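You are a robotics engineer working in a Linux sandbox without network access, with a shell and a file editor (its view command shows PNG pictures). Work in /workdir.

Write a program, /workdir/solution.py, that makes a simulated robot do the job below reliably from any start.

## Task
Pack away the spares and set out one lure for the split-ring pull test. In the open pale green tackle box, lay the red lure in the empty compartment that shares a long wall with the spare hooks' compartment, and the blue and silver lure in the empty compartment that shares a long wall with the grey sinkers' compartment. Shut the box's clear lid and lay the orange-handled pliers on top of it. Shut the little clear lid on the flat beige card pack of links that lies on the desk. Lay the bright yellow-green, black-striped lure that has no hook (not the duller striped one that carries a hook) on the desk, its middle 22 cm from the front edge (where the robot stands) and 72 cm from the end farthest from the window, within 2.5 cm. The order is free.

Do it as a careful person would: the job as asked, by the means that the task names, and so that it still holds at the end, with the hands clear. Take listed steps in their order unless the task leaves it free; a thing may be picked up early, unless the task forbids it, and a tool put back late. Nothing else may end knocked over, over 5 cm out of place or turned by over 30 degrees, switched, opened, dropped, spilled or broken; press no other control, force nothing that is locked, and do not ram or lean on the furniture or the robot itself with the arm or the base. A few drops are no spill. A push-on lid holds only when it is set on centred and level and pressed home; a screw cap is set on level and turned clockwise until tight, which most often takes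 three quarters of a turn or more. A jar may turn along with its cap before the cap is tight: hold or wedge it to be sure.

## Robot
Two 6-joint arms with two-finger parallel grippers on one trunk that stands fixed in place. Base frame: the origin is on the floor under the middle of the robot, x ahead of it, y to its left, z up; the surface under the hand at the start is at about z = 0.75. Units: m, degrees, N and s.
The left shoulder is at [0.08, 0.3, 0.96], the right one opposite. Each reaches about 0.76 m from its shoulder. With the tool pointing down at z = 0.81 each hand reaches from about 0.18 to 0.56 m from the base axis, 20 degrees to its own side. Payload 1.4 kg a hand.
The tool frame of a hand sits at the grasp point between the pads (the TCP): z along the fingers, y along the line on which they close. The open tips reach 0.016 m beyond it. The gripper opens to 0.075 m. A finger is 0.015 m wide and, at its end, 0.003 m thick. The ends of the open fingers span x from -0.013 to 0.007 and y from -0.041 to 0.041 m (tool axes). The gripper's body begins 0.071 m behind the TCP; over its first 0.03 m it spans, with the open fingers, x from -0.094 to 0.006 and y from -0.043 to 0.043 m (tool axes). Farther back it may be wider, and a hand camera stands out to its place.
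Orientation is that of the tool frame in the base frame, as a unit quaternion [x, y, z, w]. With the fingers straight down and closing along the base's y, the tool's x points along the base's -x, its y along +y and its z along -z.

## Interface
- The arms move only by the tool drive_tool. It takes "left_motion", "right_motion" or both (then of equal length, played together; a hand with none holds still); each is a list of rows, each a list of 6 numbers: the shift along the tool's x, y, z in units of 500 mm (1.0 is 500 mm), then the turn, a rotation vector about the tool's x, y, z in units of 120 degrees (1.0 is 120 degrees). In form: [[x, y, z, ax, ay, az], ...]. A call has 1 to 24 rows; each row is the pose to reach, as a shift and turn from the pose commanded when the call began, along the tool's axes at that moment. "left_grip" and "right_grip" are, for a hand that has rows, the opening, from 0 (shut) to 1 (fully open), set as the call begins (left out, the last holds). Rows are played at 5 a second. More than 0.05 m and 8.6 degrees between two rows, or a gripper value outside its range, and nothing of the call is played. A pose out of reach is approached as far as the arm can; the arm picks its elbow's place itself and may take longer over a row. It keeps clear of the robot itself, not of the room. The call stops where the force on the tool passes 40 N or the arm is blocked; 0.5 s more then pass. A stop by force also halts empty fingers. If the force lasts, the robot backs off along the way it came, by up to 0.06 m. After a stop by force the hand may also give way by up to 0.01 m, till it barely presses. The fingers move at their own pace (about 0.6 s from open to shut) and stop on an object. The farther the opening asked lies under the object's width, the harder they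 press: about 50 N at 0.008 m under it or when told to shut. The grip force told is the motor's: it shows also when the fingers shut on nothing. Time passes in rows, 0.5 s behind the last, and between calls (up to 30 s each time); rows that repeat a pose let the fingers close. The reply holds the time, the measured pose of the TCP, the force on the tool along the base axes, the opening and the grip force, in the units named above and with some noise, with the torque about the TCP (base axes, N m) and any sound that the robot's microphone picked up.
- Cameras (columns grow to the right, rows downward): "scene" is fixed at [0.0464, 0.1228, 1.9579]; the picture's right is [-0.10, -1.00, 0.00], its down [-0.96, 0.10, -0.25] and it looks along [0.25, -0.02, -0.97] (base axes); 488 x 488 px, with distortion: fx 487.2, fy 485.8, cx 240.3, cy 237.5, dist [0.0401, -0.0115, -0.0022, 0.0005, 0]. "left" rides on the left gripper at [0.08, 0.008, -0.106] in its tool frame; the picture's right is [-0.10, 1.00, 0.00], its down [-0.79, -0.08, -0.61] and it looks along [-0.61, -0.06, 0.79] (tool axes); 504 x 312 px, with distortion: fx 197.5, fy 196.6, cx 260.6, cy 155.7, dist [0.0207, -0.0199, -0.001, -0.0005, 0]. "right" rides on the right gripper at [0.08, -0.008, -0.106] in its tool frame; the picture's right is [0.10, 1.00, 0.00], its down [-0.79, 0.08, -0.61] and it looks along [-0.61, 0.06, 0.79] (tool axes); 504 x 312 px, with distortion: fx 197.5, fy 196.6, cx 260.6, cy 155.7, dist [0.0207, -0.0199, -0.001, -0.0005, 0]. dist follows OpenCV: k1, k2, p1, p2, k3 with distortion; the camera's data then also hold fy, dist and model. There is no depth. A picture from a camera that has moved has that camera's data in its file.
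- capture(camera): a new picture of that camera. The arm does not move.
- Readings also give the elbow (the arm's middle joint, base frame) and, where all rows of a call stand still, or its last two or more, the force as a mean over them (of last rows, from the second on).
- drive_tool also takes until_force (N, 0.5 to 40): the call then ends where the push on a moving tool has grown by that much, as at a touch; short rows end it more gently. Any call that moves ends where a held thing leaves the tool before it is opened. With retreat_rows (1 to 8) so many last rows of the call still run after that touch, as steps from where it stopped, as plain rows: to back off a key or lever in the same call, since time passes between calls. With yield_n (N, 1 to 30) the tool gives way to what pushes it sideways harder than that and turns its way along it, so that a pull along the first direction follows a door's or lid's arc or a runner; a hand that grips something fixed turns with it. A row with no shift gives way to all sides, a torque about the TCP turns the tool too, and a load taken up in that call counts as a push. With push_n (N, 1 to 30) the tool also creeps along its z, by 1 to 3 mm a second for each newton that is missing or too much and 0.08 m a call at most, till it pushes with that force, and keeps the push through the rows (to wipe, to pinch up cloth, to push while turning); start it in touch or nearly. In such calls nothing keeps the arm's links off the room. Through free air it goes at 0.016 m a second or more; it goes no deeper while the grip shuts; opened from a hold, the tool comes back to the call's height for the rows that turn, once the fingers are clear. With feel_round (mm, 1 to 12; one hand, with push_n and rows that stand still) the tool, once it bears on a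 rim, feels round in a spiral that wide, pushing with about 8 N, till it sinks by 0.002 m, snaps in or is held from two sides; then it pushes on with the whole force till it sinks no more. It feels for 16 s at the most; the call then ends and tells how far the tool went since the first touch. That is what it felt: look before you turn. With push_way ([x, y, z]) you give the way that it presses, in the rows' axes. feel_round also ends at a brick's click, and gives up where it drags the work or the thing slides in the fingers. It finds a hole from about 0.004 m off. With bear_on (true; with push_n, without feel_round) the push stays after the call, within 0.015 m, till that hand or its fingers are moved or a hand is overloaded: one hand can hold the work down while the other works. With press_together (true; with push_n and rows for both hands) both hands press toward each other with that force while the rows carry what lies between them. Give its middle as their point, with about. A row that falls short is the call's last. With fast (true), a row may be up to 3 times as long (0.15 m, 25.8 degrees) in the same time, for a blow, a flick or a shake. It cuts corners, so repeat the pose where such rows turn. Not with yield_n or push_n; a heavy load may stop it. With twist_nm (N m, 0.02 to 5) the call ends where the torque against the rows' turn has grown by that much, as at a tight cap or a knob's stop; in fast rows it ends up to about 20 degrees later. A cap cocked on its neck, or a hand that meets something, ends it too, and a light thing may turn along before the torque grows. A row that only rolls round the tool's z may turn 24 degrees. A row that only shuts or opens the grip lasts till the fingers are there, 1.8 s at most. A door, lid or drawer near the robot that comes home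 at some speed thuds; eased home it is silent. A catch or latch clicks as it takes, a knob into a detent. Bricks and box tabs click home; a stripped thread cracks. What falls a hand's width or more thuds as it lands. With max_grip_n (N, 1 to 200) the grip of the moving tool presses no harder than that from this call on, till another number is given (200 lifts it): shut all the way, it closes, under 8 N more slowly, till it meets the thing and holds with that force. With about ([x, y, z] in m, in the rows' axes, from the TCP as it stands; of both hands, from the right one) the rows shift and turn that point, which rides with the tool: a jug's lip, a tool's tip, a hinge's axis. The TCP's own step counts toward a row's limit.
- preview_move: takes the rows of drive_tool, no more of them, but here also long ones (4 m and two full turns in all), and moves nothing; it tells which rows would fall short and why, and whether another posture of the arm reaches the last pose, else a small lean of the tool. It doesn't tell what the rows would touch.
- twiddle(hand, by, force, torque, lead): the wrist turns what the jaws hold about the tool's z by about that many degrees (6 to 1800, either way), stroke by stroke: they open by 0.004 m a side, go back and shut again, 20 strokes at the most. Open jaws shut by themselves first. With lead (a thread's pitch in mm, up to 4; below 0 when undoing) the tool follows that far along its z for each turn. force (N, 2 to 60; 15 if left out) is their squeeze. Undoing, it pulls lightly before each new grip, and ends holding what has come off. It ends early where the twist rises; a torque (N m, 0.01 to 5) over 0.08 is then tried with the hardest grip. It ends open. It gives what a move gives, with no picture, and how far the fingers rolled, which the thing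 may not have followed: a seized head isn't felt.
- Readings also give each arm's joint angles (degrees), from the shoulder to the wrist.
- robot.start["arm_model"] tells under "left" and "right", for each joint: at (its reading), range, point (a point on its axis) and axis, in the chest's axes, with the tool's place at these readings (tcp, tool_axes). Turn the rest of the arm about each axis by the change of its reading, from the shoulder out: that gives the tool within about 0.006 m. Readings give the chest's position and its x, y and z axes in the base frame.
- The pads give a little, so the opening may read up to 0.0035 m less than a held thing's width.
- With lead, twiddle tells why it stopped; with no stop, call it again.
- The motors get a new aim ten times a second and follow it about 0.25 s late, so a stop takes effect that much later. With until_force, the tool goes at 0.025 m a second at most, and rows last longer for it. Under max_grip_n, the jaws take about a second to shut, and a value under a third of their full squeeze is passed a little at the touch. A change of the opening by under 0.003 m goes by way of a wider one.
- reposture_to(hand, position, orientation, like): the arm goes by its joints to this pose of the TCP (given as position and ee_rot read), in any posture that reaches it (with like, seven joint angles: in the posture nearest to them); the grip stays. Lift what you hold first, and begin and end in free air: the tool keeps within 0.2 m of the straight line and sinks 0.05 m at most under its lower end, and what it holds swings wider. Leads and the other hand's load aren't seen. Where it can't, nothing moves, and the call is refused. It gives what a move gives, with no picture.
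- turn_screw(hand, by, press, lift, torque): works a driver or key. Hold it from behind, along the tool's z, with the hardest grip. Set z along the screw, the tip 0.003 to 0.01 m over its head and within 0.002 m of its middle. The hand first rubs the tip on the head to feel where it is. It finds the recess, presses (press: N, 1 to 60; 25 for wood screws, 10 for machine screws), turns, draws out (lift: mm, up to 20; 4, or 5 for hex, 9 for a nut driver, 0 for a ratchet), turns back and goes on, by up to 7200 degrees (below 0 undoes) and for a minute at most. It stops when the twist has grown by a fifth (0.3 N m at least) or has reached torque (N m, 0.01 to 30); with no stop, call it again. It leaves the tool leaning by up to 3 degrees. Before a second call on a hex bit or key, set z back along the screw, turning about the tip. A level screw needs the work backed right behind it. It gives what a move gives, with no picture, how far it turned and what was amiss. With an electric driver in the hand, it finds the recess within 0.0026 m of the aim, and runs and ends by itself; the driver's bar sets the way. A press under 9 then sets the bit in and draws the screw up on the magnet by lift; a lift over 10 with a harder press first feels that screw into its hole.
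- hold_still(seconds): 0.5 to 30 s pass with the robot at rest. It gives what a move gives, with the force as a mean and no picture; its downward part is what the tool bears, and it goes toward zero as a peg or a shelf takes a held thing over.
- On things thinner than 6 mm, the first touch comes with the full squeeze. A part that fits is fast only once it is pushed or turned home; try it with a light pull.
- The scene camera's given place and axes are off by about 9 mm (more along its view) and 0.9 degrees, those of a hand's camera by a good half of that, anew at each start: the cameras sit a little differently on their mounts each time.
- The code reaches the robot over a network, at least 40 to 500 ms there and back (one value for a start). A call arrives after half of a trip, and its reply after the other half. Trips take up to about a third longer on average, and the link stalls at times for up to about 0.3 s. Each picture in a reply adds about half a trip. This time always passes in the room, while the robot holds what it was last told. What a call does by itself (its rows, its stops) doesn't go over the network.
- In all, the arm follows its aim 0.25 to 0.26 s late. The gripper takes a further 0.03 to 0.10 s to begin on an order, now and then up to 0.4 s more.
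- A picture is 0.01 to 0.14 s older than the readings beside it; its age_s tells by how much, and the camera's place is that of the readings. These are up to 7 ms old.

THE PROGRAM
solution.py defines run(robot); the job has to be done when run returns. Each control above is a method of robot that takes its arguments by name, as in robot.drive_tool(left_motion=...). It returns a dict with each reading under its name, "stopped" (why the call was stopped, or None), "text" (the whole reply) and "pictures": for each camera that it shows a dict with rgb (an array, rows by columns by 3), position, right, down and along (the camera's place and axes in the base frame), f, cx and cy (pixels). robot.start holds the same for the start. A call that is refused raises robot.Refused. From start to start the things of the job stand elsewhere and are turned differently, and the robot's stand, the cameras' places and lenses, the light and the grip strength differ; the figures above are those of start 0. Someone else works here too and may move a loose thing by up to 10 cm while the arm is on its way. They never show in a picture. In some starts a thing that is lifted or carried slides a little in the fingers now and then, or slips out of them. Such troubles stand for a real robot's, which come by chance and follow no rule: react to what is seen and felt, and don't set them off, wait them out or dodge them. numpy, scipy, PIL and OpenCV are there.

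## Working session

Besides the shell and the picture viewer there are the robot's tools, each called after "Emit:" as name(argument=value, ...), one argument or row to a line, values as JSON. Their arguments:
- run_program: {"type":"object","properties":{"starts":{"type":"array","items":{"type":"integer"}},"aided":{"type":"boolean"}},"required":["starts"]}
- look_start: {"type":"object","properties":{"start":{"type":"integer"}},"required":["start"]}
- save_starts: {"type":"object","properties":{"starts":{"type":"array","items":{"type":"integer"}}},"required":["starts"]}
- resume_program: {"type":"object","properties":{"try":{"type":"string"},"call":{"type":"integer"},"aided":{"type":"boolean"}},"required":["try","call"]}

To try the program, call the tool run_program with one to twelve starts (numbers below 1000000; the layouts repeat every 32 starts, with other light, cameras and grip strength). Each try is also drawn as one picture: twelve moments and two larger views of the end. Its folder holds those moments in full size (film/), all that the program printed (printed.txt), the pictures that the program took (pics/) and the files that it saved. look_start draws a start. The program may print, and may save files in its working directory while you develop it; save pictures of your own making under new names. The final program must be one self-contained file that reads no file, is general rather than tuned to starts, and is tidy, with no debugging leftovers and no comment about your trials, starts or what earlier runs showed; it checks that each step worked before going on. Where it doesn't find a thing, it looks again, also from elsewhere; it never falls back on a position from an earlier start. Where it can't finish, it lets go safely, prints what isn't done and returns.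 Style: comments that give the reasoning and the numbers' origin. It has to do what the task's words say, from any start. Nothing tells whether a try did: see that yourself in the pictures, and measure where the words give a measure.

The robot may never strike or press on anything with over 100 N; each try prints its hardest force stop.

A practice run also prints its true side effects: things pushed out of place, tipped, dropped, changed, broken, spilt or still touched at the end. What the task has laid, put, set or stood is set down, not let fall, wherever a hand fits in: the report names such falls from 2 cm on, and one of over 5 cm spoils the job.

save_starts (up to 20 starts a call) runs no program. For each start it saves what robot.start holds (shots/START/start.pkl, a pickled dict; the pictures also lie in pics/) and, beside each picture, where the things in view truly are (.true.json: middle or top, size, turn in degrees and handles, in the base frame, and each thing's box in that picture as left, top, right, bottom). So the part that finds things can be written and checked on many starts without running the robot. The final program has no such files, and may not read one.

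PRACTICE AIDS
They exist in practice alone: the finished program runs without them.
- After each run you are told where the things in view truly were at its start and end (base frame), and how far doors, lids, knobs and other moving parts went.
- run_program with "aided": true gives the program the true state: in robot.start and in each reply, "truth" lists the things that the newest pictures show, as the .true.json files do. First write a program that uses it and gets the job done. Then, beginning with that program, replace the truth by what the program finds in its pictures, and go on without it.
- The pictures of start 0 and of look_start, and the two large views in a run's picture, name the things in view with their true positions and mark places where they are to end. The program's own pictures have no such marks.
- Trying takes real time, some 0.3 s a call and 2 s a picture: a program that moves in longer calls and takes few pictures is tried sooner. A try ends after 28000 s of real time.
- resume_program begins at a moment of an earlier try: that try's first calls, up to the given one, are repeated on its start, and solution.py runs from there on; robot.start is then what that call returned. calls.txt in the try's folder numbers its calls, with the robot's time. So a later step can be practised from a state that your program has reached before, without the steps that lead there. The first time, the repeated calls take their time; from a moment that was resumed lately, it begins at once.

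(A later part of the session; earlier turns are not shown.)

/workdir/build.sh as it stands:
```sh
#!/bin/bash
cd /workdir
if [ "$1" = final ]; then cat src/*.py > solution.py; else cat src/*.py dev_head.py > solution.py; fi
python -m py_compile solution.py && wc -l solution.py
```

Emit:
run_program(
  starts=[30,31,32,33,35,36],
)

```text
start 30: the program ran to its end; ended at 403 s after 130 calls; force stops 0; side effects: none; picture: runs/017_start30/film.png
truly, at the start (base frame, m): red lure middle [0.292, 0.039, 0.756], turned -128.0 degrees; back left tackle box compartment top [0.434, -0.081, 0.753], turned -90.0 degrees; blue lure middle [0.333, -0.29, 0.756], turned 159.0 degrees; back right tackle box compartment top [0.434, -0.179, 0.753], turned -90.0 degrees; tackle box lid middle [0.478, -0.13, 0.858], turned to 95.0 degrees (shut 0.0, open 115.0); link pack lid middle [0.41, 0.297, 0.782], turned to 100.0 degrees (shut 0.0, open 170.0); pliers middle [0.476, 0.072, 0.758], turned -25.0 degrees; tackle box middle [0.399, -0.13, 0.768], turned -90.0 degrees; lime lure middle [0.326, 0.199, 0.756], turned -90.0 degrees; desk front top [0.385, 0.07, 0.75], turned -90.0 degrees; link pack catch middle [0.41, 0.297, 0.801], turned to -0.0 degrees (shut 0.0, open 30.0); small link pack middle [0.4, 0.3, 0.754], turned -90.0 degrees; large sinker middle [0.352, -0.202, 0.765], turned -90.0 degrees; middle sinker middle [0.375, -0.18, 0.764], turned -90.0 degrees; tackle box catch middle [0.476, -0.13, 0.931], turned to -0.0 degrees (shut 0.0, open 30.0); small sinker middle [0.355, -0.155, 0.762], turned -90.0 degrees
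truly, at the end (base frame, m): red lure middle [0.44, -0.076, 0.759], turned -91.0 degrees; blue lure middle [0.442, -0.185, 0.759], turned -82.0 degrees; back right tackle box compartment top [0.434, -0.179, 0.753], turned -90.0 degrees; tackle box lid middle [0.399, -0.13, 0.788], turned to -0.0 degrees (shut 0.0, open 115.0); link pack lid middle [0.444, 0.297, 0.76], turned to -0.0 degrees (shut 0.0, open 170.0); pliers middle [0.39, -0.121, 0.797], turned -84.0 degrees; tackle box middle [0.399, -0.13, 0.768], turned -90.0 degrees; lime lure middle [0.473, 0.166, 0.756], turned -91.0 degrees; desk front top [0.385, 0.07, 0.75], turned -90.0 degrees; small link pack middle [0.408, 0.302, 0.754], turned -93.0 degrees; small breakaway link middle [0.437, 0.285, 0.753], turned 27.0 degrees
truly, parts that move: tackle box lid turns from 0 (shut) to 115 (open) degrees: 95 at the start, -0 to 115 on the way, -0 at the end; link pack lid turns from 0 (shut) to 170 (open) degrees: 100 at the start, -0 to 100 on the way, -0 at the end; link pack catch turns from 0 (shut) to 30 (open) degrees: -0 at the start, -0 to -0 on the way, -0 at the end; tackle box catch turns from 0 (shut) to 30 (open) degrees: -0 at the start, -0 to 4.6 on the way, -0 at the end; scale hook turns from -100 (shut) to 100 (open) degrees: -0.1 at the start, -0.1 to -0.1 on the way, -0.1 at the end; battery lid turns from 0 (shut) to 120 (open) degrees: -0 at the start, -0 to -0 on the way, -0 at the end; scale power button slides from 0 (shut) to 2 (open) mm: -0 at the start, -0 to -0 on the way, -0 at the end; scale zero button slides from 0 (shut) to 2 (open) mm: -0 at the start, -0 to -0 on the way, -0 at the end

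start 31: the program ran to its end; ended at 384 s after 128 calls; force stops 0; side effects: none; picture: runs/017_start31/film.png
truly, at the start (base frame, m): red lure middle [0.36, 0.081, 0.756], turned -131.0 degrees; back left tackle box compartment top [0.432, -0.075, 0.753], turned -9.0 degrees; blue lure middle [0.409, -0.33, 0.756], turned 72.0 degrees; back right tackle box compartment top [0.529, -0.09, 0.753], turned -9.0 degrees; tackle box lid middle [0.487, -0.039, 0.858], turned to 95.0 degrees (shut 0.0, open 115.0); link pack lid middle [0.46, 0.297, 0.782], turned to 100.0 degrees (shut 0.0, open 170.0); pliers middle [0.572, 0.061, 0.758], turned 35.0 degrees; tackle box middle [0.475, -0.117, 0.768], turned -9.0 degrees; lime lure middle [0.406, 0.185, 0.756], turned -90.0 degrees; desk front top [0.435, 0.07, 0.75], turned -90.0 degrees; small link pack middle [0.45, 0.3, 0.754], turned -90.0 degrees; treble hook middle [0.4, -0.143, 0.76], turned 1.0 degrees; treble hook middle [0.436, -0.139, 0.76], turned -29.0 degrees; small sinker middle [0.493, -0.164, 0.762], turned -9.0 degrees; large sinker middle [0.539, -0.174, 0.765], turned -9.0 degrees; middle sinker middle [0.521, -0.148, 0.764], turned -9.0 degrees
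truly, at the end (base frame, m): red lure middle [0.43, -0.074, 0.759], turned 169.0 degrees; back left tackle box compartment top [0.432, -0.077, 0.753], turned -9.0 degrees; blue lure middle [0.529, -0.085, 0.759], turned -5.0 degrees; tackle box lid middle [0.475, -0.119, 0.788], turned to -0.0 degrees (shut 0.0, open 115.0); link pack lid middle [0.493, 0.298, 0.76], turned to -0.0 degrees (shut 0.0, open 170.0); pliers middle [0.471, -0.121, 0.797], turned 21.0 degrees; tackle box middle [0.475, -0.119, 0.768], turned -9.0 degrees; lime lure middle [0.52, 0.178, 0.756], turned 92.0 degrees; desk front top [0.435, 0.07, 0.75], turned -90.0 degrees
truly, parts that move: tackle box lid turns from 0 (shut) to 115 (open) degrees: 95 at the start, -0 to 95.5 on the way, -0 at the end; link pack lid turns from 0 (shut) to 170 (open) degrees: 100 at the start, -0 to 100 on the way, -0 at the end; tackle box catch turns from 0 (shut) to 30 (open) degrees: -0 at the start, -0 to 4.9 on the way, -0 at the end; scale hook turns from -100 (shut) to 100 (open) degrees: -0.1 at the start, -0.1 to -0.1 on the way, -0.1 at the end; battery lid turns from 0 (shut) to 120 (open) degrees: -0 at the start, -0 to -0 on the way, -0 at the end; scale power button slides from 0 (shut) to 2 (open) mm: -0 at the start, -0 to -0 on the way, -0 at the end; scale unit button slides from 0 (shut) to 2 (open) mm: -0 at the start, -0 to -0 on the way, -0 at the end; scale zero button slides from 0 (shut) to 2 (open) mm: -0 at the start, -0 to -0 on the way, -0 at the end

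start 32: the program ran to its end; ended at 380 s after 126 calls; force stops 0; side effects: none; picture: runs/017_start32/film.png
truly, at the start (base frame, m): red lure middle [0.291, 0.016, 0.756], turned 101.0 degrees; back left tackle box compartment top [0.434, -0.131, 0.753], turned -90.0 degrees; blue lure middle [0.345, -0.382, 0.756], turned 65.0 degrees; back right tackle box compartment top [0.434, -0.229, 0.753], turned -90.0 degrees; tackle box lid middle [0.478, -0.18, 0.858], turned to 95.0 degrees (shut 0.0, open 115.0); link pack lid middle [0.41, 0.247, 0.782], turned to 100.0 degrees (shut 0.0, open 170.0); pliers middle [0.432, 0.002, 0.758], turned -172.0 degrees; tackle box middle [0.399, -0.18, 0.768], turned -90.0 degrees; lime lure middle [0.34, 0.137, 0.756], turned -90.0 degrees; desk front top [0.385, 0.02, 0.75], turned -90.0 degrees; link pack catch middle [0.41, 0.247, 0.801], turned to -0.0 degrees (shut 0.0, open 30.0); large sinker middle [0.352, -0.252, 0.765], turned -90.0 degrees; small link pack middle [0.4, 0.25, 0.754], turned -90.0 degrees; middle sinker middle [0.375, -0.23, 0.764], turned -90.0 degrees; tackle box catch middle [0.476, -0.18, 0.931], turned to -0.0 degrees (shut 0.0, open 30.0); small sinker middle [0.355, -0.205, 0.762], turned -90.0 degrees
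truly, at the end (base frame, m): red lure middle [0.443, -0.126, 0.759], turned 86.0 degrees; back left tackle box compartment top [0.435, -0.131, 0.753], turned -90.0 degrees; blue lure middle [0.44, -0.229, 0.759], turned 90.0 degrees; back right tackle box compartment top [0.436, -0.229, 0.753], turned -90.0 degrees; tackle box lid middle [0.401, -0.18, 0.788], turned to -0.0 degrees (shut 0.0, open 115.0); link pack lid middle [0.443, 0.246, 0.76], turned to -0.0 degrees (shut 0.0, open 170.0); pliers middle [0.409, -0.181, 0.797], turned 92.0 degrees; tackle box middle [0.401, -0.18, 0.768], turned -90.0 degrees; lime lure middle [0.473, 0.12, 0.756], turned -88.0 degrees; desk front top [0.385, 0.02, 0.75], turned -90.0 degrees; large sinker middle [0.353, -0.252, 0.765], turned -90.0 degrees
truly, parts that move: tackle box lid turns from 0 (shut) to 115 (open) degrees: 95 at the start, -0 to 115 on the way, -0 at the end; link pack lid turns from 0 (shut) to 170 (open) degrees: 100 at the start, -0 to 100 on the way, -0 at the end; link pack catch turns from 0 (shut) to 30 (open) degrees: -0 at the start, -0 to 1.5 on the way, -0 at the end; tackle box catch turns from 0 (shut) to 30 (open) degrees: -0 at the start, -0 to -0 on the way, -0 at the end; scale hook turns from -100 (shut) to 100 (open) degrees: -0.1 at the start, -0.1 to -0.1 on the way, -0.1 at the end; lamp shade turns from -35 (shut) to 50 (open) degrees: -0 at the start, -0 to -0 on the way, -0 at the end; battery lid turns from 0 (shut) to 120 (open) degrees: -0 at the start, -0 to -0 on the way, -0 at the end; scale power button slides from 0 (shut) to 2 (open) mm: -0 at the start, -0 to -0 on the way, -0 at the end

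start 33: the program ran to its end; ended at 378 s after 134 calls; force stops 0; side effects: none; picture: runs/017_start33/film.png
truly, at the start (base frame, m): red lure middle [0.332, 0.103, 0.756], turned 85.0 degrees; back left tackle box compartment top [0.412, -0.032, 0.753], turned -35.0 degrees; blue lure middle [0.366, -0.297, 0.756], turned -148.0 degrees; back right tackle box compartment top [0.493, -0.088, 0.753], turned -35.0 degrees; tackle box lid middle [0.478, -0.024, 0.858], turned to 95.0 degrees (shut 0.0, open 115.0); link pack lid middle [0.41, 0.347, 0.782], turned to 100.0 degrees (shut 0.0, open 170.0); pliers middle [0.506, 0.164, 0.758], turned -107.0 degrees; tackle box middle [0.432, -0.089, 0.768], turned -35.0 degrees; lime lure middle [0.368, 0.229, 0.756], turned -90.0 degrees; desk front top [0.385, 0.12, 0.75], turned -90.0 degrees; link pack catch middle [0.41, 0.347, 0.801], turned to -0.0 degrees (shut 0.0, open 30.0); small link pack middle [0.4, 0.35, 0.754], turned -90.0 degrees; large sinker middle [0.465, -0.169, 0.765], turned -35.0 degrees; small sinker middle [0.428, -0.139, 0.762], turned -35.0 degrees; middle sinker middle [0.46, -0.137, 0.764], turned -35.0 degrees; treble hook middle [0.388, -0.091, 0.76], turned -55.0 degrees
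truly, at the end (base frame, m): red lure middle [0.412, -0.024, 0.759], turned -45.0 degrees; back left tackle box compartment top [0.411, -0.029, 0.753], turned -34.0 degrees; blue lure middle [0.494, -0.085, 0.759], turned 146.0 degrees; back right tackle box compartment top [0.492, -0.084, 0.753], turned -34.0 degrees; tackle box lid middle [0.432, -0.085, 0.788], turned to -0.0 degrees (shut 0.0, open 115.0); link pack lid middle [0.441, 0.347, 0.76], turned to -0.0 degrees (shut 0.0, open 170.0); pliers middle [0.422, -0.09, 0.797], turned -34.0 degrees; tackle box middle [0.432, -0.085, 0.768], turned -34.0 degrees; lime lure middle [0.471, 0.222, 0.756], turned 87.0 degrees; desk front top [0.385, 0.12, 0.75], turned -90.0 degrees; small link pack middle [0.405, 0.349, 0.754], turned -89.0 degrees; laptop charger middle [0.325, 0.94, 0.8], turned -90.0 degrees
truly, parts that move: tackle box lid turns from 0 (shut) to 115 (open) degrees: 95 at the start, -0 to 115 on the way, -0 at the end; link pack lid turns from 0 (shut) to 170 (open) degrees: 100 at the start, -0 to 100 on the way, -0 at the end; link pack catch turns from 0 (shut) to 30 (open) degrees: -0 at the start, -0 to -0 on the way, -0 at the end; tackle box catch turns from 0 (shut) to 30 (open) degrees: -0 at the start, -0 to 4.8 on the way, -0 at the end; scale hook turns from -100 (shut) to 100 (open) degrees: -0.1 at the start, -0.1 to -0.1 on the way, -0.1 at the end; battery lid turns from 0 (shut) to 120 (open) degrees: -0 at the start, -0 to -0 on the way, -0 at the end; load stem slides from -1 (shut) to 6 (open) mm: -0 at the start, -0 to -0 on the way, -0 at the end; scale ring turns from -100 (shut) to 100 (open) degrees: 15.1 at the start, 15.1 to 15.1 on the way, 15.1 at the end

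start 35: the program ran to its end; ended at 466 s after 149 calls; force stops 0; side effects: none; picture: runs/017_start35/film.png
truly, at the start (base frame, m): red lure middle [0.358, 0.08, 0.756], turned 128.0 degrees; back left tackle box compartment top [0.483, -0.102, 0.753], turned -112.0 degrees; blue lure middle [0.413, -0.365, 0.756], turned -143.0 degrees; back right tackle box compartment top [0.447, -0.193, 0.753], turned -112.0 degrees; tackle box lid middle [0.508, -0.165, 0.858], turned to 96.8 degrees (shut 0.0, open 115.0); link pack lid middle [0.46, 0.297, 0.782], turned to 100.0 degrees (shut 0.0, open 170.0); pliers middle [0.525, 0.095, 0.758], turned 64.0 degrees; tackle box middle [0.432, -0.135, 0.768], turned -112.0 degrees; lime lure middle [0.399, 0.188, 0.756], turned -90.0 degrees; desk front top [0.435, 0.07, 0.75], turned -90.0 degrees; small link pack middle [0.45, 0.3, 0.754], turned -90.0 degrees; large sinker middle [0.362, -0.184, 0.765], turned -112.0 degrees; tackle box catch middle [0.508, -0.164, 0.931], turned to -0.0 degrees (shut 0.0, open 30.0); middle sinker middle [0.391, -0.172, 0.764], turned -112.0 degrees; small sinker middle [0.382, -0.142, 0.762], turned -112.0 degrees; treble hook middle [0.419, -0.092, 0.76], turned -132.0 degrees
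truly, at the end (base frame, m): red lure middle [0.486, -0.102, 0.759], turned 73.0 degrees; blue lure middle [0.456, -0.198, 0.759], turned -100.0 degrees; back right tackle box compartment top [0.447, -0.193, 0.753], turned -111.0 degrees; tackle box lid middle [0.433, -0.135, 0.788], turned to -0.0 degrees (shut 0.0, open 115.0); link pack lid middle [0.491, 0.296, 0.76], turned to -0.0 degrees (shut 0.0, open 170.0); pliers middle [0.442, -0.14, 0.797], turned 68.0 degrees; tackle box middle [0.433, -0.135, 0.768], turned -111.0 degrees; lime lure middle [0.52, 0.171, 0.756], turned -87.0 degrees; desk front top [0.435, 0.07, 0.75], turned -90.0 degrees
truly, parts that move: tackle box lid turns from 0 (shut) to 115 (open) degrees: 96.8 at the start, -0 to 96.8 on the way, -0 at the end; link pack lid turns from 0 (shut) to 170 (open) degrees: 100 at the start, -0 to 100 on the way, -0 at the end; tackle box catch turns from 0 (shut) to 30 (open) degrees: -0 at the start, -0 to 4.5 on the way, -0 at the end; scale hook turns from -100 (shut) to 100 (open) degrees: -0.1 at the start, -0.1 to -0.1 on the way, -0.1 at the end; battery lid turns from 0 (shut) to 120 (open) degrees: -0 at the start, -0 to -0 on the way, -0 at the end; scale power button slides from 0 (shut) to 2 (open) mm: -0 at the start, -0 to -0 on the way, -0 at the end; scale unit button slides from 0 (shut) to 2 (open) mm: -0 at the start, -0 to -0 on the way, -0 at the end; link pack catch turns from 0 (shut) to 30 (open) degrees: -0 at the start, -0 to -0 on the way, -0 at the end
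Trouble: the left hand met something on its way down.

start 36: the program ran to its end; ended at 480 s after 158 calls; force stops 0; side effects: none; picture: runs/017_start36/film.png
truly, at the start (base frame, m): red lure middle [0.37, 0.042, 0.756], turned 124.0 degrees; back left tackle box compartment top [0.461, -0.134, 0.753], turned -105.0 degrees; blue lure middle [0.415, -0.353, 0.756], turned 3.0 degrees; back right tackle box compartment top [0.436, -0.229, 0.753], turned -105.0 degrees; tackle box lid middle [0.492, -0.193, 0.858], turned to 95.0 degrees (shut 0.0, open 115.0); link pack lid middle [0.46, 0.247, 0.782], turned to 100.0 degrees (shut 0.0, open 170.0); pliers middle [0.541, 0.073, 0.758], turned -105.0 degrees; tackle box middle [0.415, -0.173, 0.768], turned -105.0 degrees; lime lure middle [0.407, 0.148, 0.756], turned -90.0 degrees; desk front top [0.435, 0.02, 0.75], turned -90.0 degrees; tackle box catch middle [0.489, -0.192, 0.931], turned to -0.0 degrees (shut 0.0, open 30.0); large sinker middle [0.351, -0.23, 0.765], turned -105.0 degrees; middle sinker middle [0.379, -0.215, 0.764], turned -105.0 degrees; small link pack middle [0.45, 0.25, 0.754], turned -90.0 degrees; small sinker middle [0.366, -0.186, 0.762], turned -105.0 degrees; treble hook middle [0.397, -0.132, 0.76], turned -125.0 degrees
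truly, at the end (base frame, m): red lure middle [0.472, -0.128, 0.759], turned 75.0 degrees; back left tackle box compartment top [0.462, -0.134, 0.753], turned -105.0 degrees; blue lure middle [0.436, -0.239, 0.759], turned 86.0 degrees; back right tackle box compartment top [0.437, -0.229, 0.753], turned -105.0 degrees; tackle box lid middle [0.416, -0.173, 0.788], turned to -0.0 degrees (shut 0.0, open 115.0); link pack lid middle [0.491, 0.247, 0.76], turned to -0.0 degrees (shut 0.0, open 170.0); pliers middle [0.416, -0.161, 0.797], turned 95.0 degrees; tackle box middle [0.416, -0.173, 0.768], turned -105.0 degrees; lime lure middle [0.523, 0.118, 0.756], turned -92.0 degrees; desk front top [0.435, 0.02, 0.75], turned -90.0 degrees; large sinker middle [0.35, -0.23, 0.765], turned -105.0 degrees
truly, parts that move: tackle box lid turns from 0 (shut) to 115 (open) degrees: 95 at the start, -0 to 115 on the way, -0 at the end; link pack lid turns from 0 (shut) to 170 (open) degrees: 100 at the start, -0 to 100 on the way, -0 at the end; tackle box catch turns from 0 (shut) to 30 (open) degrees: -0 at the start, -0 to -0 on the way, -0 at the end; scale hook turns from -100 (shut) to 100 (open) degrees: -0.1 at the start, -0.1 to -0.1 on the way, -0.1 at the end; battery lid turns from 0 (shut) to 120 (open) degrees: -0 at the start, -0 to -0 on the way, -0 at the end; scale zero button slides from 0 (shut) to 2 (open) mm: -0 at the start, -0 to -0 on the way, -0 at the end; battery lid catch turns from 0 (shut) to 30 (open) degrees: -0 at the start, -0 to -0 on the way, -0 at the end; load stem slides from -1 (shut) to 6 (open) mm: -0 at the start, -0 to -0 on the way, -0 at the end
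Trouble: cannot see the pair of pliers in the place expected.
```

View /workdir/runs/017_start35/film.png

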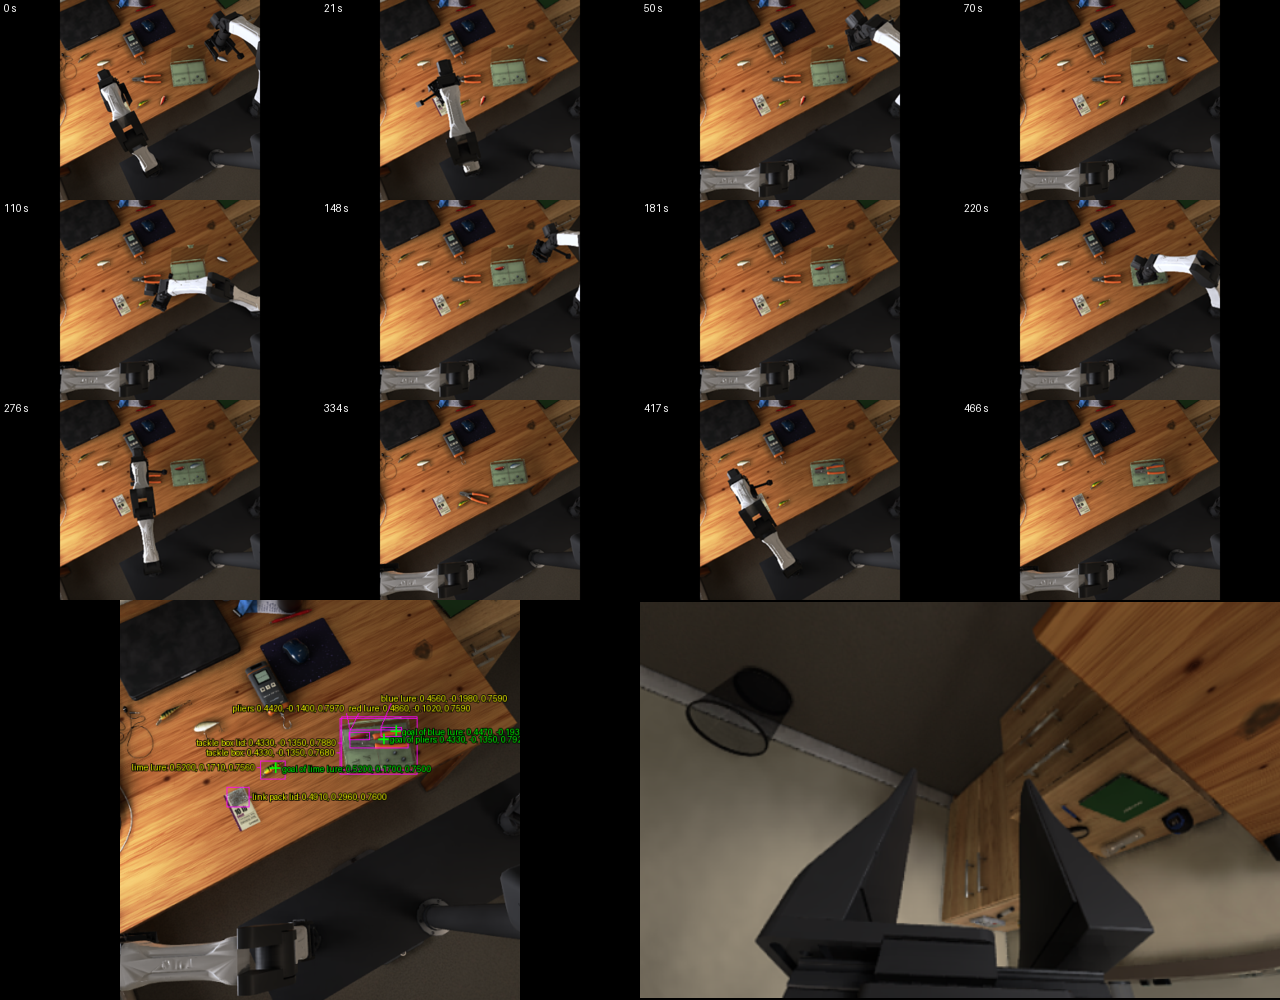

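```bash
cd /workdir && cut -c1-170 runs/017_start35/calls.txt | sed -n 25,110p; ls runs/017_start35/pics | head -80 | tr '\n' ' '
```

```text
25 82.9 s drive_tool
26 87.0 s drive_tool
27 87.2 s capture
28 96.8 s drive_tool
29 96.9 s capture
30 100.3 s drive_tool
31 100.5 s capture
32 104.0 s drive_tool
33 105.7 s drive_tool
34 108.6 s drive_tool
35 109.9 s drive_tool
36 112.6 s drive_tool
37 119.3 s drive_tool
38 119.4 s capture
39 123.6 s drive_tool
40 125.5 s drive_tool
41 127.2 s drive_tool
42 128.7 s drive_tool
43 131.4 s drive_tool
44 131.6 s capture
45 139.9 s drive_tool
46 140.1 s capture
47 143.3 s drive_tool
48 143.5 s capture
49 146.2 s drive_tool
50 147.7 s drive_tool
51 150.4 s drive_tool
52 151.7 s drive_tool
53 154.4 s drive_tool
54 160.7 s drive_tool
55 160.9 s capture
56 164.3 s drive_tool
57 166.2 s drive_tool
58 167.9 s drive_tool
59 169.4 s drive_tool
60 172.1 s drive_tool
61 172.3 s capture
62 181.0 s drive_tool
63 181.2 s capture
64 190.0 s capture
65 205.4 s drive_tool
66 210.3 s drive_tool
67 210.5 s capture
68 215.8 s drive_tool
69 219.7 s drive_tool
70 221.6 s drive_tool
71 224.4 s drive_tool
72 229.3 s drive_tool
73 229.5 s capture
74 242.6 s drive_tool
75 243.0 s capture
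76 251.1 s drive_tool
77 255.8 s drive_tool
78 256.0 s capture
79 266.2 s drive_tool
80 266.4 s capture
81 276.2 s drive_tool
82 277.9 s drive_tool
83 281.0 s drive_tool
84 282.3 s drive_tool
85 285.4 s drive_tool
86 291.4 s drive_tool
87 291.6 s capture
88 294.3 s drive_tool
89 296.1 s drive_tool
90 297.8 s drive_tool
91 300.5 s drive_tool
92 315.3 s drive_tool
93 315.5 s capture
94 318.1 s drive_tool
95 320.1 s drive_tool
96 321.8 s drive_tool
97 323.3 s drive_tool
98 326.0 s drive_tool
99 326.2 s capture
100 333.5 s drive_tool
101 333.7 s capture
102 344.1 s drive_tool
103 347.8 s drive_tool
104 348.0 s capture
105 352.4 s drive_tool
106 352.6 s capture
107 356.0 s drive_tool
108 357.8 s drive_tool
109 361.4 s drive_tool
110 362.7 s drive_tool
000_left.json 000_left.png 000_right.json 000_right.png 000_scene.json 000_scene.png 007_scene.json 007_scene.png 009_left.json 009_left.png 012_left.json 012_left.png 015_left.json 015_left.png 018_left.json 018_left.png 022_right.json 022_right.png 025_right.json 025_right.png 028_right.json 028_right.png 031_right.json 031_right.png 034_scene.json 034_scene.png 038_right.json 038_right.png 041_right.json 041_right.png 043_right.json 043_right.png 053_right.json 053_right.png 060_right.json 060_right.png 063_right.json 063_right.png 065_right.json 065_right.png 074_right.json 074_right.png 081_right.json 081_right.png 084_scene.json 084_scene.png 085_scene.json 085_scene.png 089_right.json 089_right.png 096_scene.json 096_scene.png 099_right.json 099_right.png 103_left.json 103_left.png 105_left.json 105_left.png 114_left.json 114_left.png 121_left.json 121_left.png 127_left.json 127_left.png 130_scene.json 130_scene.png 133_right.json 133_right.png 136_right.json 136_right.png 143_right.json 143_right.png 150_right.json 150_right.png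 154_left.json 154_left.png 158_left.json 158_left.png 165_left.json 165_left.png 
```

```bash
cd /workdir && python - <<'EOF'
from PIL import Image
fs=['017_start35/pics/105_left.png','017_start35/pics/114_left.png','017_start35/pics/121_left.png','017_start35/pics/127_left.png']
W=Image.new('RGB',(1008,624))
for i,f in enumerate(fs): W.paste(Image.open('runs/'+f),(504*(i%2),312*(i//2)))
W.save('v/a.png')
EOF
ls runs/017_start35/film; cat runs/017_start35/pics/114_left.json; echo; cat runs/017_start35/pics/121_left.json; echo;  cut -c1-170 runs/017_start36/calls.txt | grep -n capture | tr '\n' ';'; ls runs/017_start36/pics/*.png | xargs -n1 basename | tr '\n' ' '
```

```text
00_0s.png
01_21s.png
02_50s.png
03_70s.png
04_110s.png
05_148s.png
06_181s.png
07_220s.png
08_276s.png
09_334s.png
10_417s.png
11_466s.png
{"position": [0.3461, -0.1856, 0.9557], "right": [-0.7875, 0.5895, -0.1799], "down": [0.3244, 0.6446, 0.6922], "along": [0.524, 0.4867, -0.6988], "f": 197.5, "cx": 260.6, "cy": 155.7, "fy": 196.6, "dist": [0.0207, -0.0199, -0.001, -0.0005, 0], "model": "radial", "age_s": 0.043}
{"position": [0.3392, 0.0418, 0.9105], "right": [-0.6846, 0.7284, 0.0273], "down": [0.5379, 0.4796, 0.6934], "along": [0.492, 0.4893, -0.7201], "f": 197.5, "cx": 260.6, "cy": 155.7, "fy": 196.6, "dist": [0.0207, -0.0199, -0.001, -0.0005, 0], "model": "radial", "age_s": 0.019}
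5:5 11.2 s capture;7:7 14.8 s capture;9:9 20.9 s capture;11:11 28.4 s capture;13:13 33.4 s capture;16:16 42.5 s capture;18:18 48.3 s capture;20:20 55.8 s capture;22:22 61.0 s capture;24:24 67.5 s capture;26:26 75.5 s capture;28:28 85.2 s capture;31:31 100.4 s capture;33:33 104.7 s capture;40:40 123.4 s capture;46:46 135.1 s capture;49:49 146.4 s capture;53:53 159.6 s capture;55:55 163.1 s capture;62:62 181.9 s capture;68:68 193.8 s capture;70:70 202.2 s capture;71:71 206.4 s capture;74:74 220.1 s capture;75:75 221.1 s capture;82:82 241.6 s capture;84:84 249.8 s capture;86:86 259.4 s capture;88:88 266.8 s capture;92:92 278.0 s capture;94:94 294.2 s capture;96:96 301.0 s capture;98:98 308.2 s capture;101:101 320.2 s capture;103:103 330.0 s capture;105:105 337.7 s capture;112:112 358.5 s capture;114:114 364.9 s capture;116:116 369.2 s capture;123:123 388.2 s capture;129:129 398.9 s capture;131:131 410.2 s capture;135:135 422.9 s capture;141:141 442.0 s capture;143:143 445.5 s capture;150:150 461.2 s capture;156:156 472.5 s capture;158:158 479.5 s capture;000_left.png 000_right.png 000_scene.png 007_scene.png 009_left.png 012_left.png 015_left.png 017_left.png 022_right.png 025_right.png 028_right.png 031_right.png 034_scene.png 037_right.png 040_right.png 044_right.png 047_right.png 056_right.png 063_right.png 067_right.png 073_right.png 075_right.png 084_right.png 091_right.png 093_scene.png 094_scene.png 098_right.png 099_scene.png 107_scene.png 109_right.png 112_right.png 114_right.png 119_scene.png 122_right.png 124_right.png 126_right.png 130_left.png 132_left.png 135_left.png 143_left.png 145_left.png 147_left.png 155_left.png 162_left.png 164_left.png 169_left.png 176_left.png 178_left.png 185_left.png 192_left.png 194_scene.png 
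```

View /workdir/v/a.png

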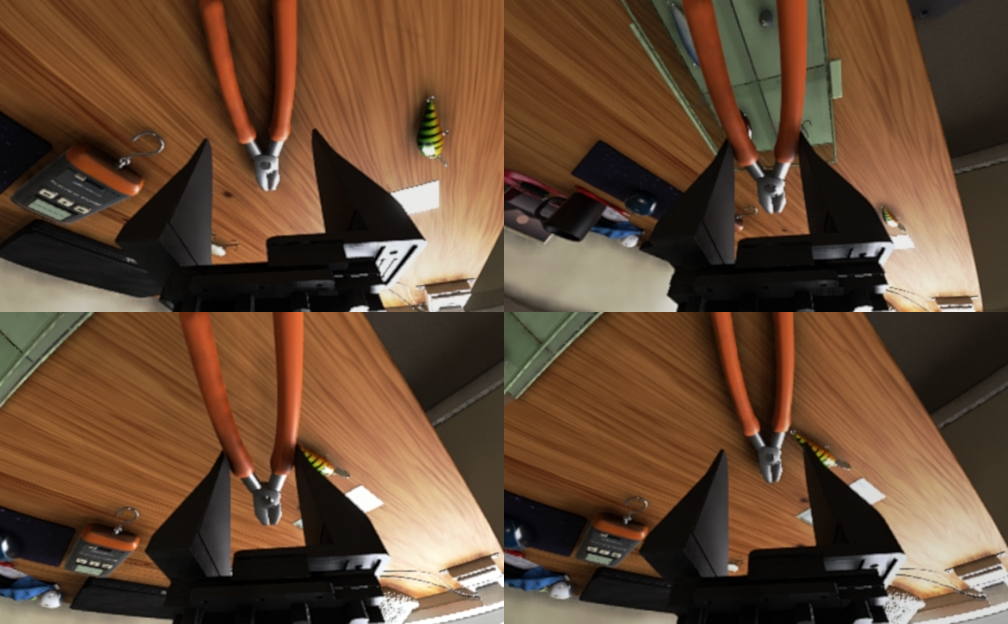

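```bash
cd /workdir && python - <<'EOF'
from PIL import Image
fs=['109_right','112_right','114_right','122_right','124_right','126_right','130_left','132_left','135_left']
W=Image.new('RGB',(1512,936))
for i,f in enumerate(fs): W.paste(Image.open('runs/017_start36/pics/'+f+'.png'),(504*(i%3),312*(i//3)))
W.save('v/a.png')
EOF
```

```text
(no output)
```

View /workdir/v/a.png

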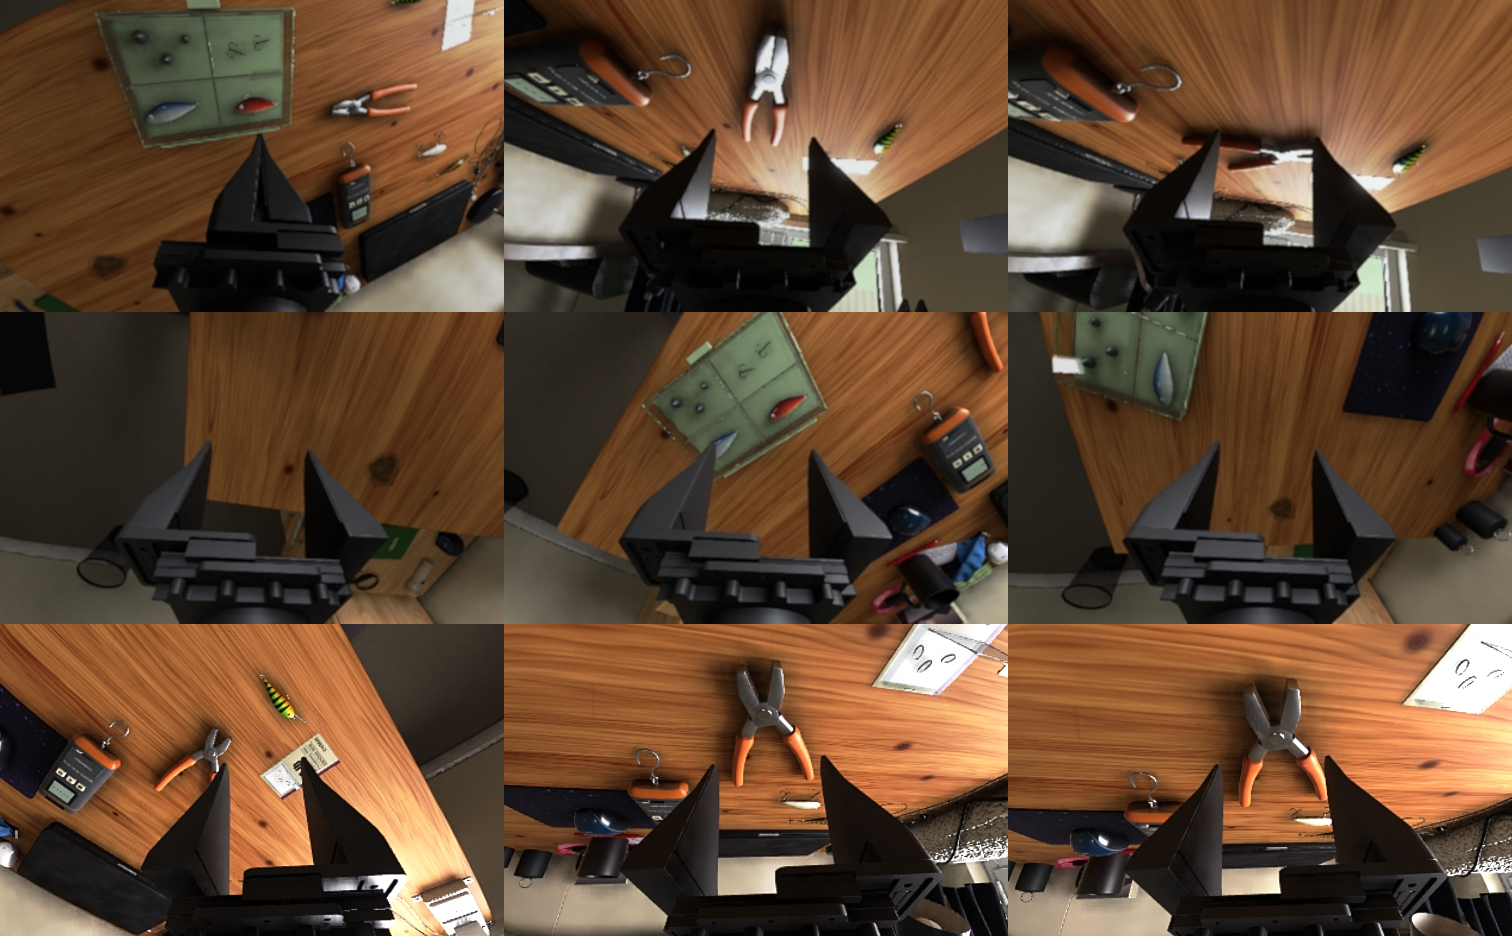

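View /workdir/runs/017_start36/film.png

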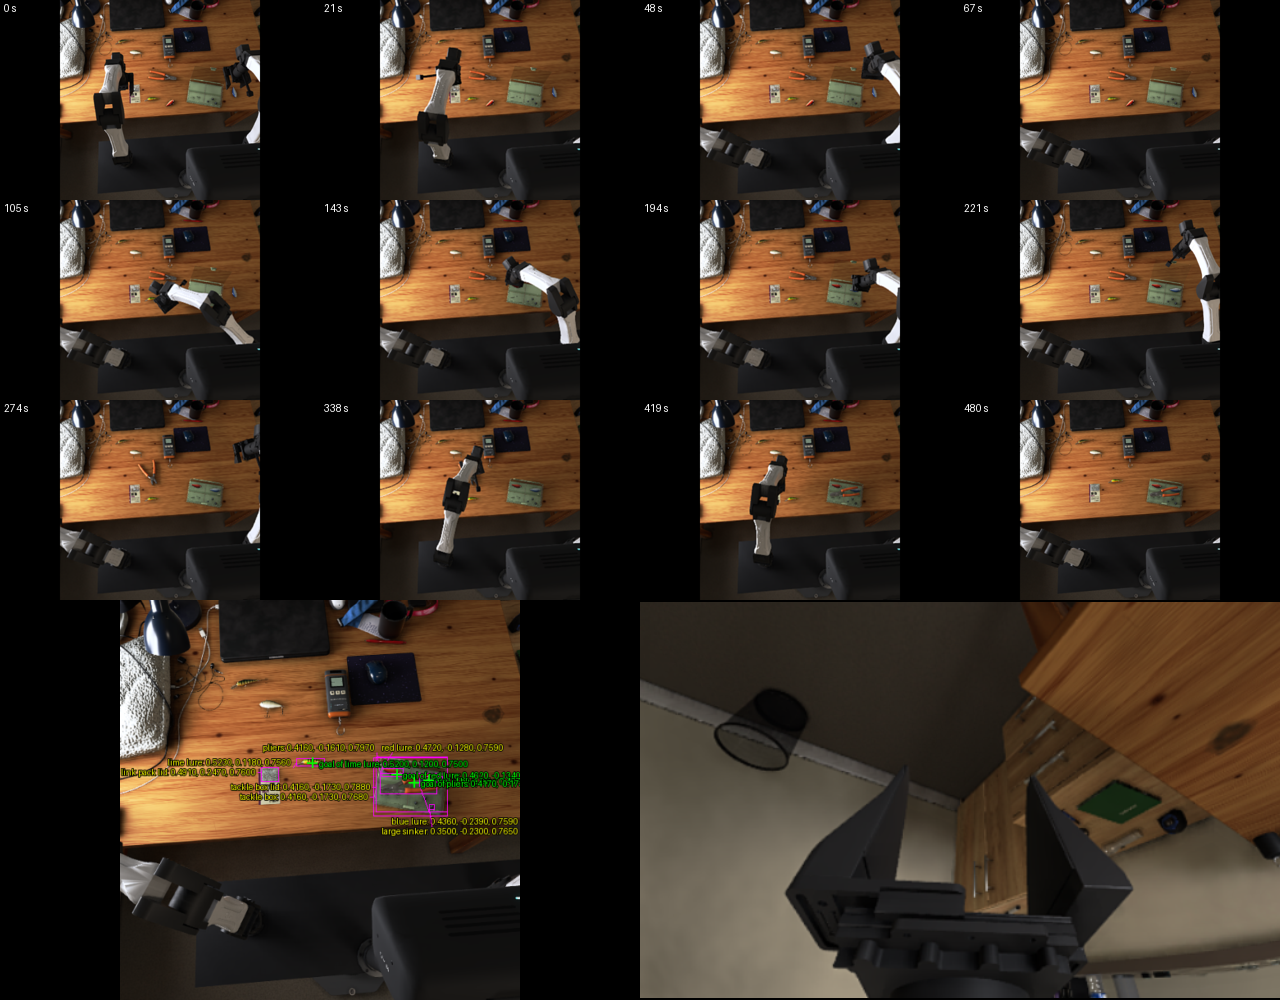

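```bash
cd /workdir && cp solution.py final_017.py && ./build.sh && grep -n "^FAULTS" solution.py; cat brief.sh; cat ld.py
```

```text
2192 solution.py
2153:FAULTS=False
#!/bin/bash
# brief.sh dir [from-pattern] : compact log
awk '{ $1=""; print }' $1/log.txt | grep -vE "travel|look (left|right) True|glance|plan_look|jaws .* \{\}|best_grasp 0" | sed -e 's/ -truth/ T/; s/yellow-green lure/lime/; s/blue and silver lure/blue/; s/red lure/red/' | cut -c1-${W:-135}
import glob
for _f in sorted(glob.glob('/workdir/src/*.py')): exec(compile(open(_f).read(),_f,'exec'))
import pickle,time,sys,os,json
np.set_printoptions(linewidth=200,suppress=True,precision=3)
def load(s): return pickle.load(open(f'/workdir/shots/{s}/start.pkl','rb'))
def truth(s):
    T={}
    for c in ['scene','left','right']:
        for t in json.load(open(f'/workdir/shots/{s}/pics/000_{c}.true.json'))['things']: T[t['name']]=t
    return T
def chains(st): return {s:Chain(st['arm_model'][s],np.array(st['chest position'])) for s in('left','right')}
NAMES={'red lure':RED,'blue lure':BLUE,'lime lure':LIME,'pliers':PLIERS}
def true_thing(T,name):
    k=NAMES[name]; t=T[name]; a=np.radians(t['yaw'])
    return Thing(k,np.array(t['centre'])-k.middle*np.array([np.cos(a),np.sin(a),0]),a)
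def true_box(T):
    t=T['tackle box']; a=np.radians(t['yaw']); c=np.array(t['centre']); c[2]=0.75
    return TackleBox(c+turn(2,a)@[0,0.001,0],a,np.radians(T['tackle box lid']['now']))
def true_pack(T):
    t=T['small link pack']; c=np.array(t['centre']); c[2]=0.75
    return LinkPack(c,np.radians(t['yaw']+180),np.radians(T.get('link pack lid',{'now':100})['now']))
def recs(d):
    out=[]
    with open(d+'/rec.pkl','rb') as f:
        while True:
            try: out.append(pickle.load(f))
            except EOFError: return out
def view_of(e):
    v=View(e['pic']); v.p,v.R=e['p'],e['R']; v.clear=np.unpackbits(e['clear']).reshape(v.clear.shape); v.read_colours(); return v
```

Emit:
run_program(
  starts=[35,36],
  aided=true,
)

```text
start 35: the program ran to its end; ended at 383 s after 125 calls; force stops 0; side effects: none; picture: runs/018_start35/film.png
truly, at the start (base frame, m): red lure middle [0.358, 0.08, 0.756], turned 128.0 degrees; back left tackle box compartment top [0.483, -0.102, 0.753], turned -112.0 degrees; blue lure middle [0.413, -0.365, 0.756], turned -143.0 degrees; back right tackle box compartment top [0.447, -0.193, 0.753], turned -112.0 degrees; tackle box lid middle [0.508, -0.165, 0.858], turned to 96.8 degrees (shut 0.0, open 115.0); link pack lid middle [0.46, 0.297, 0.782], turned to 100.0 degrees (shut 0.0, open 170.0); pliers middle [0.525, 0.095, 0.758], turned 64.0 degrees; tackle box middle [0.432, -0.135, 0.768], turned -112.0 degrees; lime lure middle [0.399, 0.188, 0.756], turned -90.0 degrees; desk front top [0.435, 0.07, 0.75], turned -90.0 degrees; small link pack middle [0.45, 0.3, 0.754], turned -90.0 degrees; large sinker middle [0.362, -0.184, 0.765], turned -112.0 degrees; tackle box catch middle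 [0.508, -0.164, 0.931], turned to -0.0 degrees (shut 0.0, open 30.0); middle sinker middle [0.391, -0.172, 0.764], turned -112.0 degrees; small sinker middle [0.382, -0.142, 0.762], turned -112.0 degrees; treble hook middle [0.419, -0.092, 0.76], turned -132.0 degrees
truly, at the end (base frame, m): red lure middle [0.488, -0.103, 0.759], turned 66.0 degrees; blue lure middle [0.457, -0.198, 0.759], turned -106.0 degrees; back right tackle box compartment top [0.448, -0.193, 0.753], turned -111.0 degrees; tackle box lid middle [0.434, -0.135, 0.788], turned to -0.0 degrees (shut 0.0, open 115.0); link pack lid middle [0.491, 0.297, 0.76], turned to -0.0 degrees (shut 0.0, open 170.0); pliers middle [0.426, -0.125, 0.797], turned -115.0 degrees; tackle box middle [0.434, -0.134, 0.768], turned -111.0 degrees; lime lure middle [0.518, 0.172, 0.756], turned -91.0 degrees; desk front top [0.435, 0.07, 0.75], turned -90.0 degrees
truly, parts that move: tackle box lid turns from 0 (shut) to 115 (open) degrees: 96.8 at the start, -0 to 96.8 on the way, -0 at the end; link pack lid turns from 0 (shut) to 170 (open) degrees: 100 at the start, -0 to 100 on the way, -0 at the end; tackle box catch turns from 0 (shut) to 30 (open) degrees: -0 at the start, -0 to 4.7 on the way, -0 at the end; scale hook turns from -100 (shut) to 100 (open) degrees: -0.1 at the start, -0.1 to -0.1 on the way, -0.1 at the end; battery lid turns from 0 (shut) to 120 (open) degrees: -0 at the start, -0 to -0 on the way, -0 at the end; scale power button slides from 0 (shut) to 2 (open) mm: -0 at the start, -0 to -0 on the way, -0 at the end; scale unit button slides from 0 (shut) to 2 (open) mm: -0 at the start, -0 to -0 on the way, -0 at the end; scale zero button slides from 0 (shut) to 2 (open)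 mm: -0 at the start, -0 to -0 on the way, -0 at the end

start 36: the program ran to its end; ended at 380 s after 127 calls; force stops 0; side effects: none; picture: runs/018_start36/film.png
truly, at the start (base frame, m): red lure middle [0.37, 0.042, 0.756], turned 124.0 degrees; back left tackle box compartment top [0.461, -0.134, 0.753], turned -105.0 degrees; blue lure middle [0.415, -0.353, 0.756], turned 3.0 degrees; back right tackle box compartment top [0.436, -0.229, 0.753], turned -105.0 degrees; tackle box lid middle [0.492, -0.193, 0.858], turned to 95.0 degrees (shut 0.0, open 115.0); link pack lid middle [0.46, 0.247, 0.782], turned to 100.0 degrees (shut 0.0, open 170.0); pliers middle [0.541, 0.073, 0.758], turned -105.0 degrees; tackle box middle [0.415, -0.173, 0.768], turned -105.0 degrees; lime lure middle [0.407, 0.148, 0.756], turned -90.0 degrees; desk front top [0.435, 0.02, 0.75], turned -90.0 degrees; tackle box catch middle [0.489, -0.192, 0.931], turned to -0.0 degrees (shut 0.0, open 30.0); large sinker middle [0.351, -0.23, 0.765], turned -105.0 degrees; middle sinker middle [0.379, -0.215, 0.764], turned -105.0 degrees; small link pack middle [0.45, 0.25, 0.754], turned -90.0 degrees; small sinker middle [0.366, -0.186, 0.762], turned -105.0 degrees; treble hook middle [0.397, -0.132, 0.76], turned -125.0 degrees
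truly, at the end (base frame, m): red lure middle [0.47, -0.133, 0.759], turned -104.0 degrees; back left tackle box compartment top [0.461, -0.133, 0.753], turned -104.0 degrees; blue lure middle [0.438, -0.233, 0.759], turned 82.0 degrees; back right tackle box compartment top [0.437, -0.228, 0.753], turned -104.0 degrees; tackle box lid middle [0.416, -0.172, 0.788], turned to -0.0 degrees (shut 0.0, open 115.0); link pack lid middle [0.492, 0.246, 0.76], turned to -0.0 degrees (shut 0.0, open 170.0); pliers middle [0.401, -0.162, 0.797], turned -121.0 degrees; tackle box middle [0.415, -0.172, 0.768], turned -104.0 degrees; lime lure middle [0.521, 0.121, 0.756], turned -90.0 degrees; desk front top [0.435, 0.02, 0.75], turned -90.0 degrees; laptop charger middle [0.375, 0.84, 0.8], turned -90.0 degrees; large sinker middle [0.351, -0.23, 0.765], turned -104.0 degrees
truly, parts that move: tackle box lid turns from 0 (shut) to 115 (open) degrees: 95 at the start, -0 to 115 on the way, -0 at the end; link pack lid turns from 0 (shut) to 170 (open) degrees: 100 at the start, -0 to 100 on the way, -0 at the end; tackle box catch turns from 0 (shut) to 30 (open) degrees: -0 at the start, -0 to 5.5 on the way, -0 at the end; scale hook turns from -100 (shut) to 100 (open) degrees: -0.1 at the start, -0.1 to -0.1 on the way, -0.1 at the end; battery lid turns from 0 (shut) to 120 (open) degrees: -0 at the start, -0 to -0 on the way, -0 at the end; scale zero button slides from 0 (shut) to 2 (open) mm: -0 at the start, -0 to -0 on the way, -0 at the end; load stem slides from -1 (shut) to 6 (open) mm: -0 at the start, -0 to -0 on the way, -0 at the end; battery lid catch turns from 0 (shut) to 30 (open) degrees: -0 at the start, -0 to -0 on the way, -0 at the end
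```

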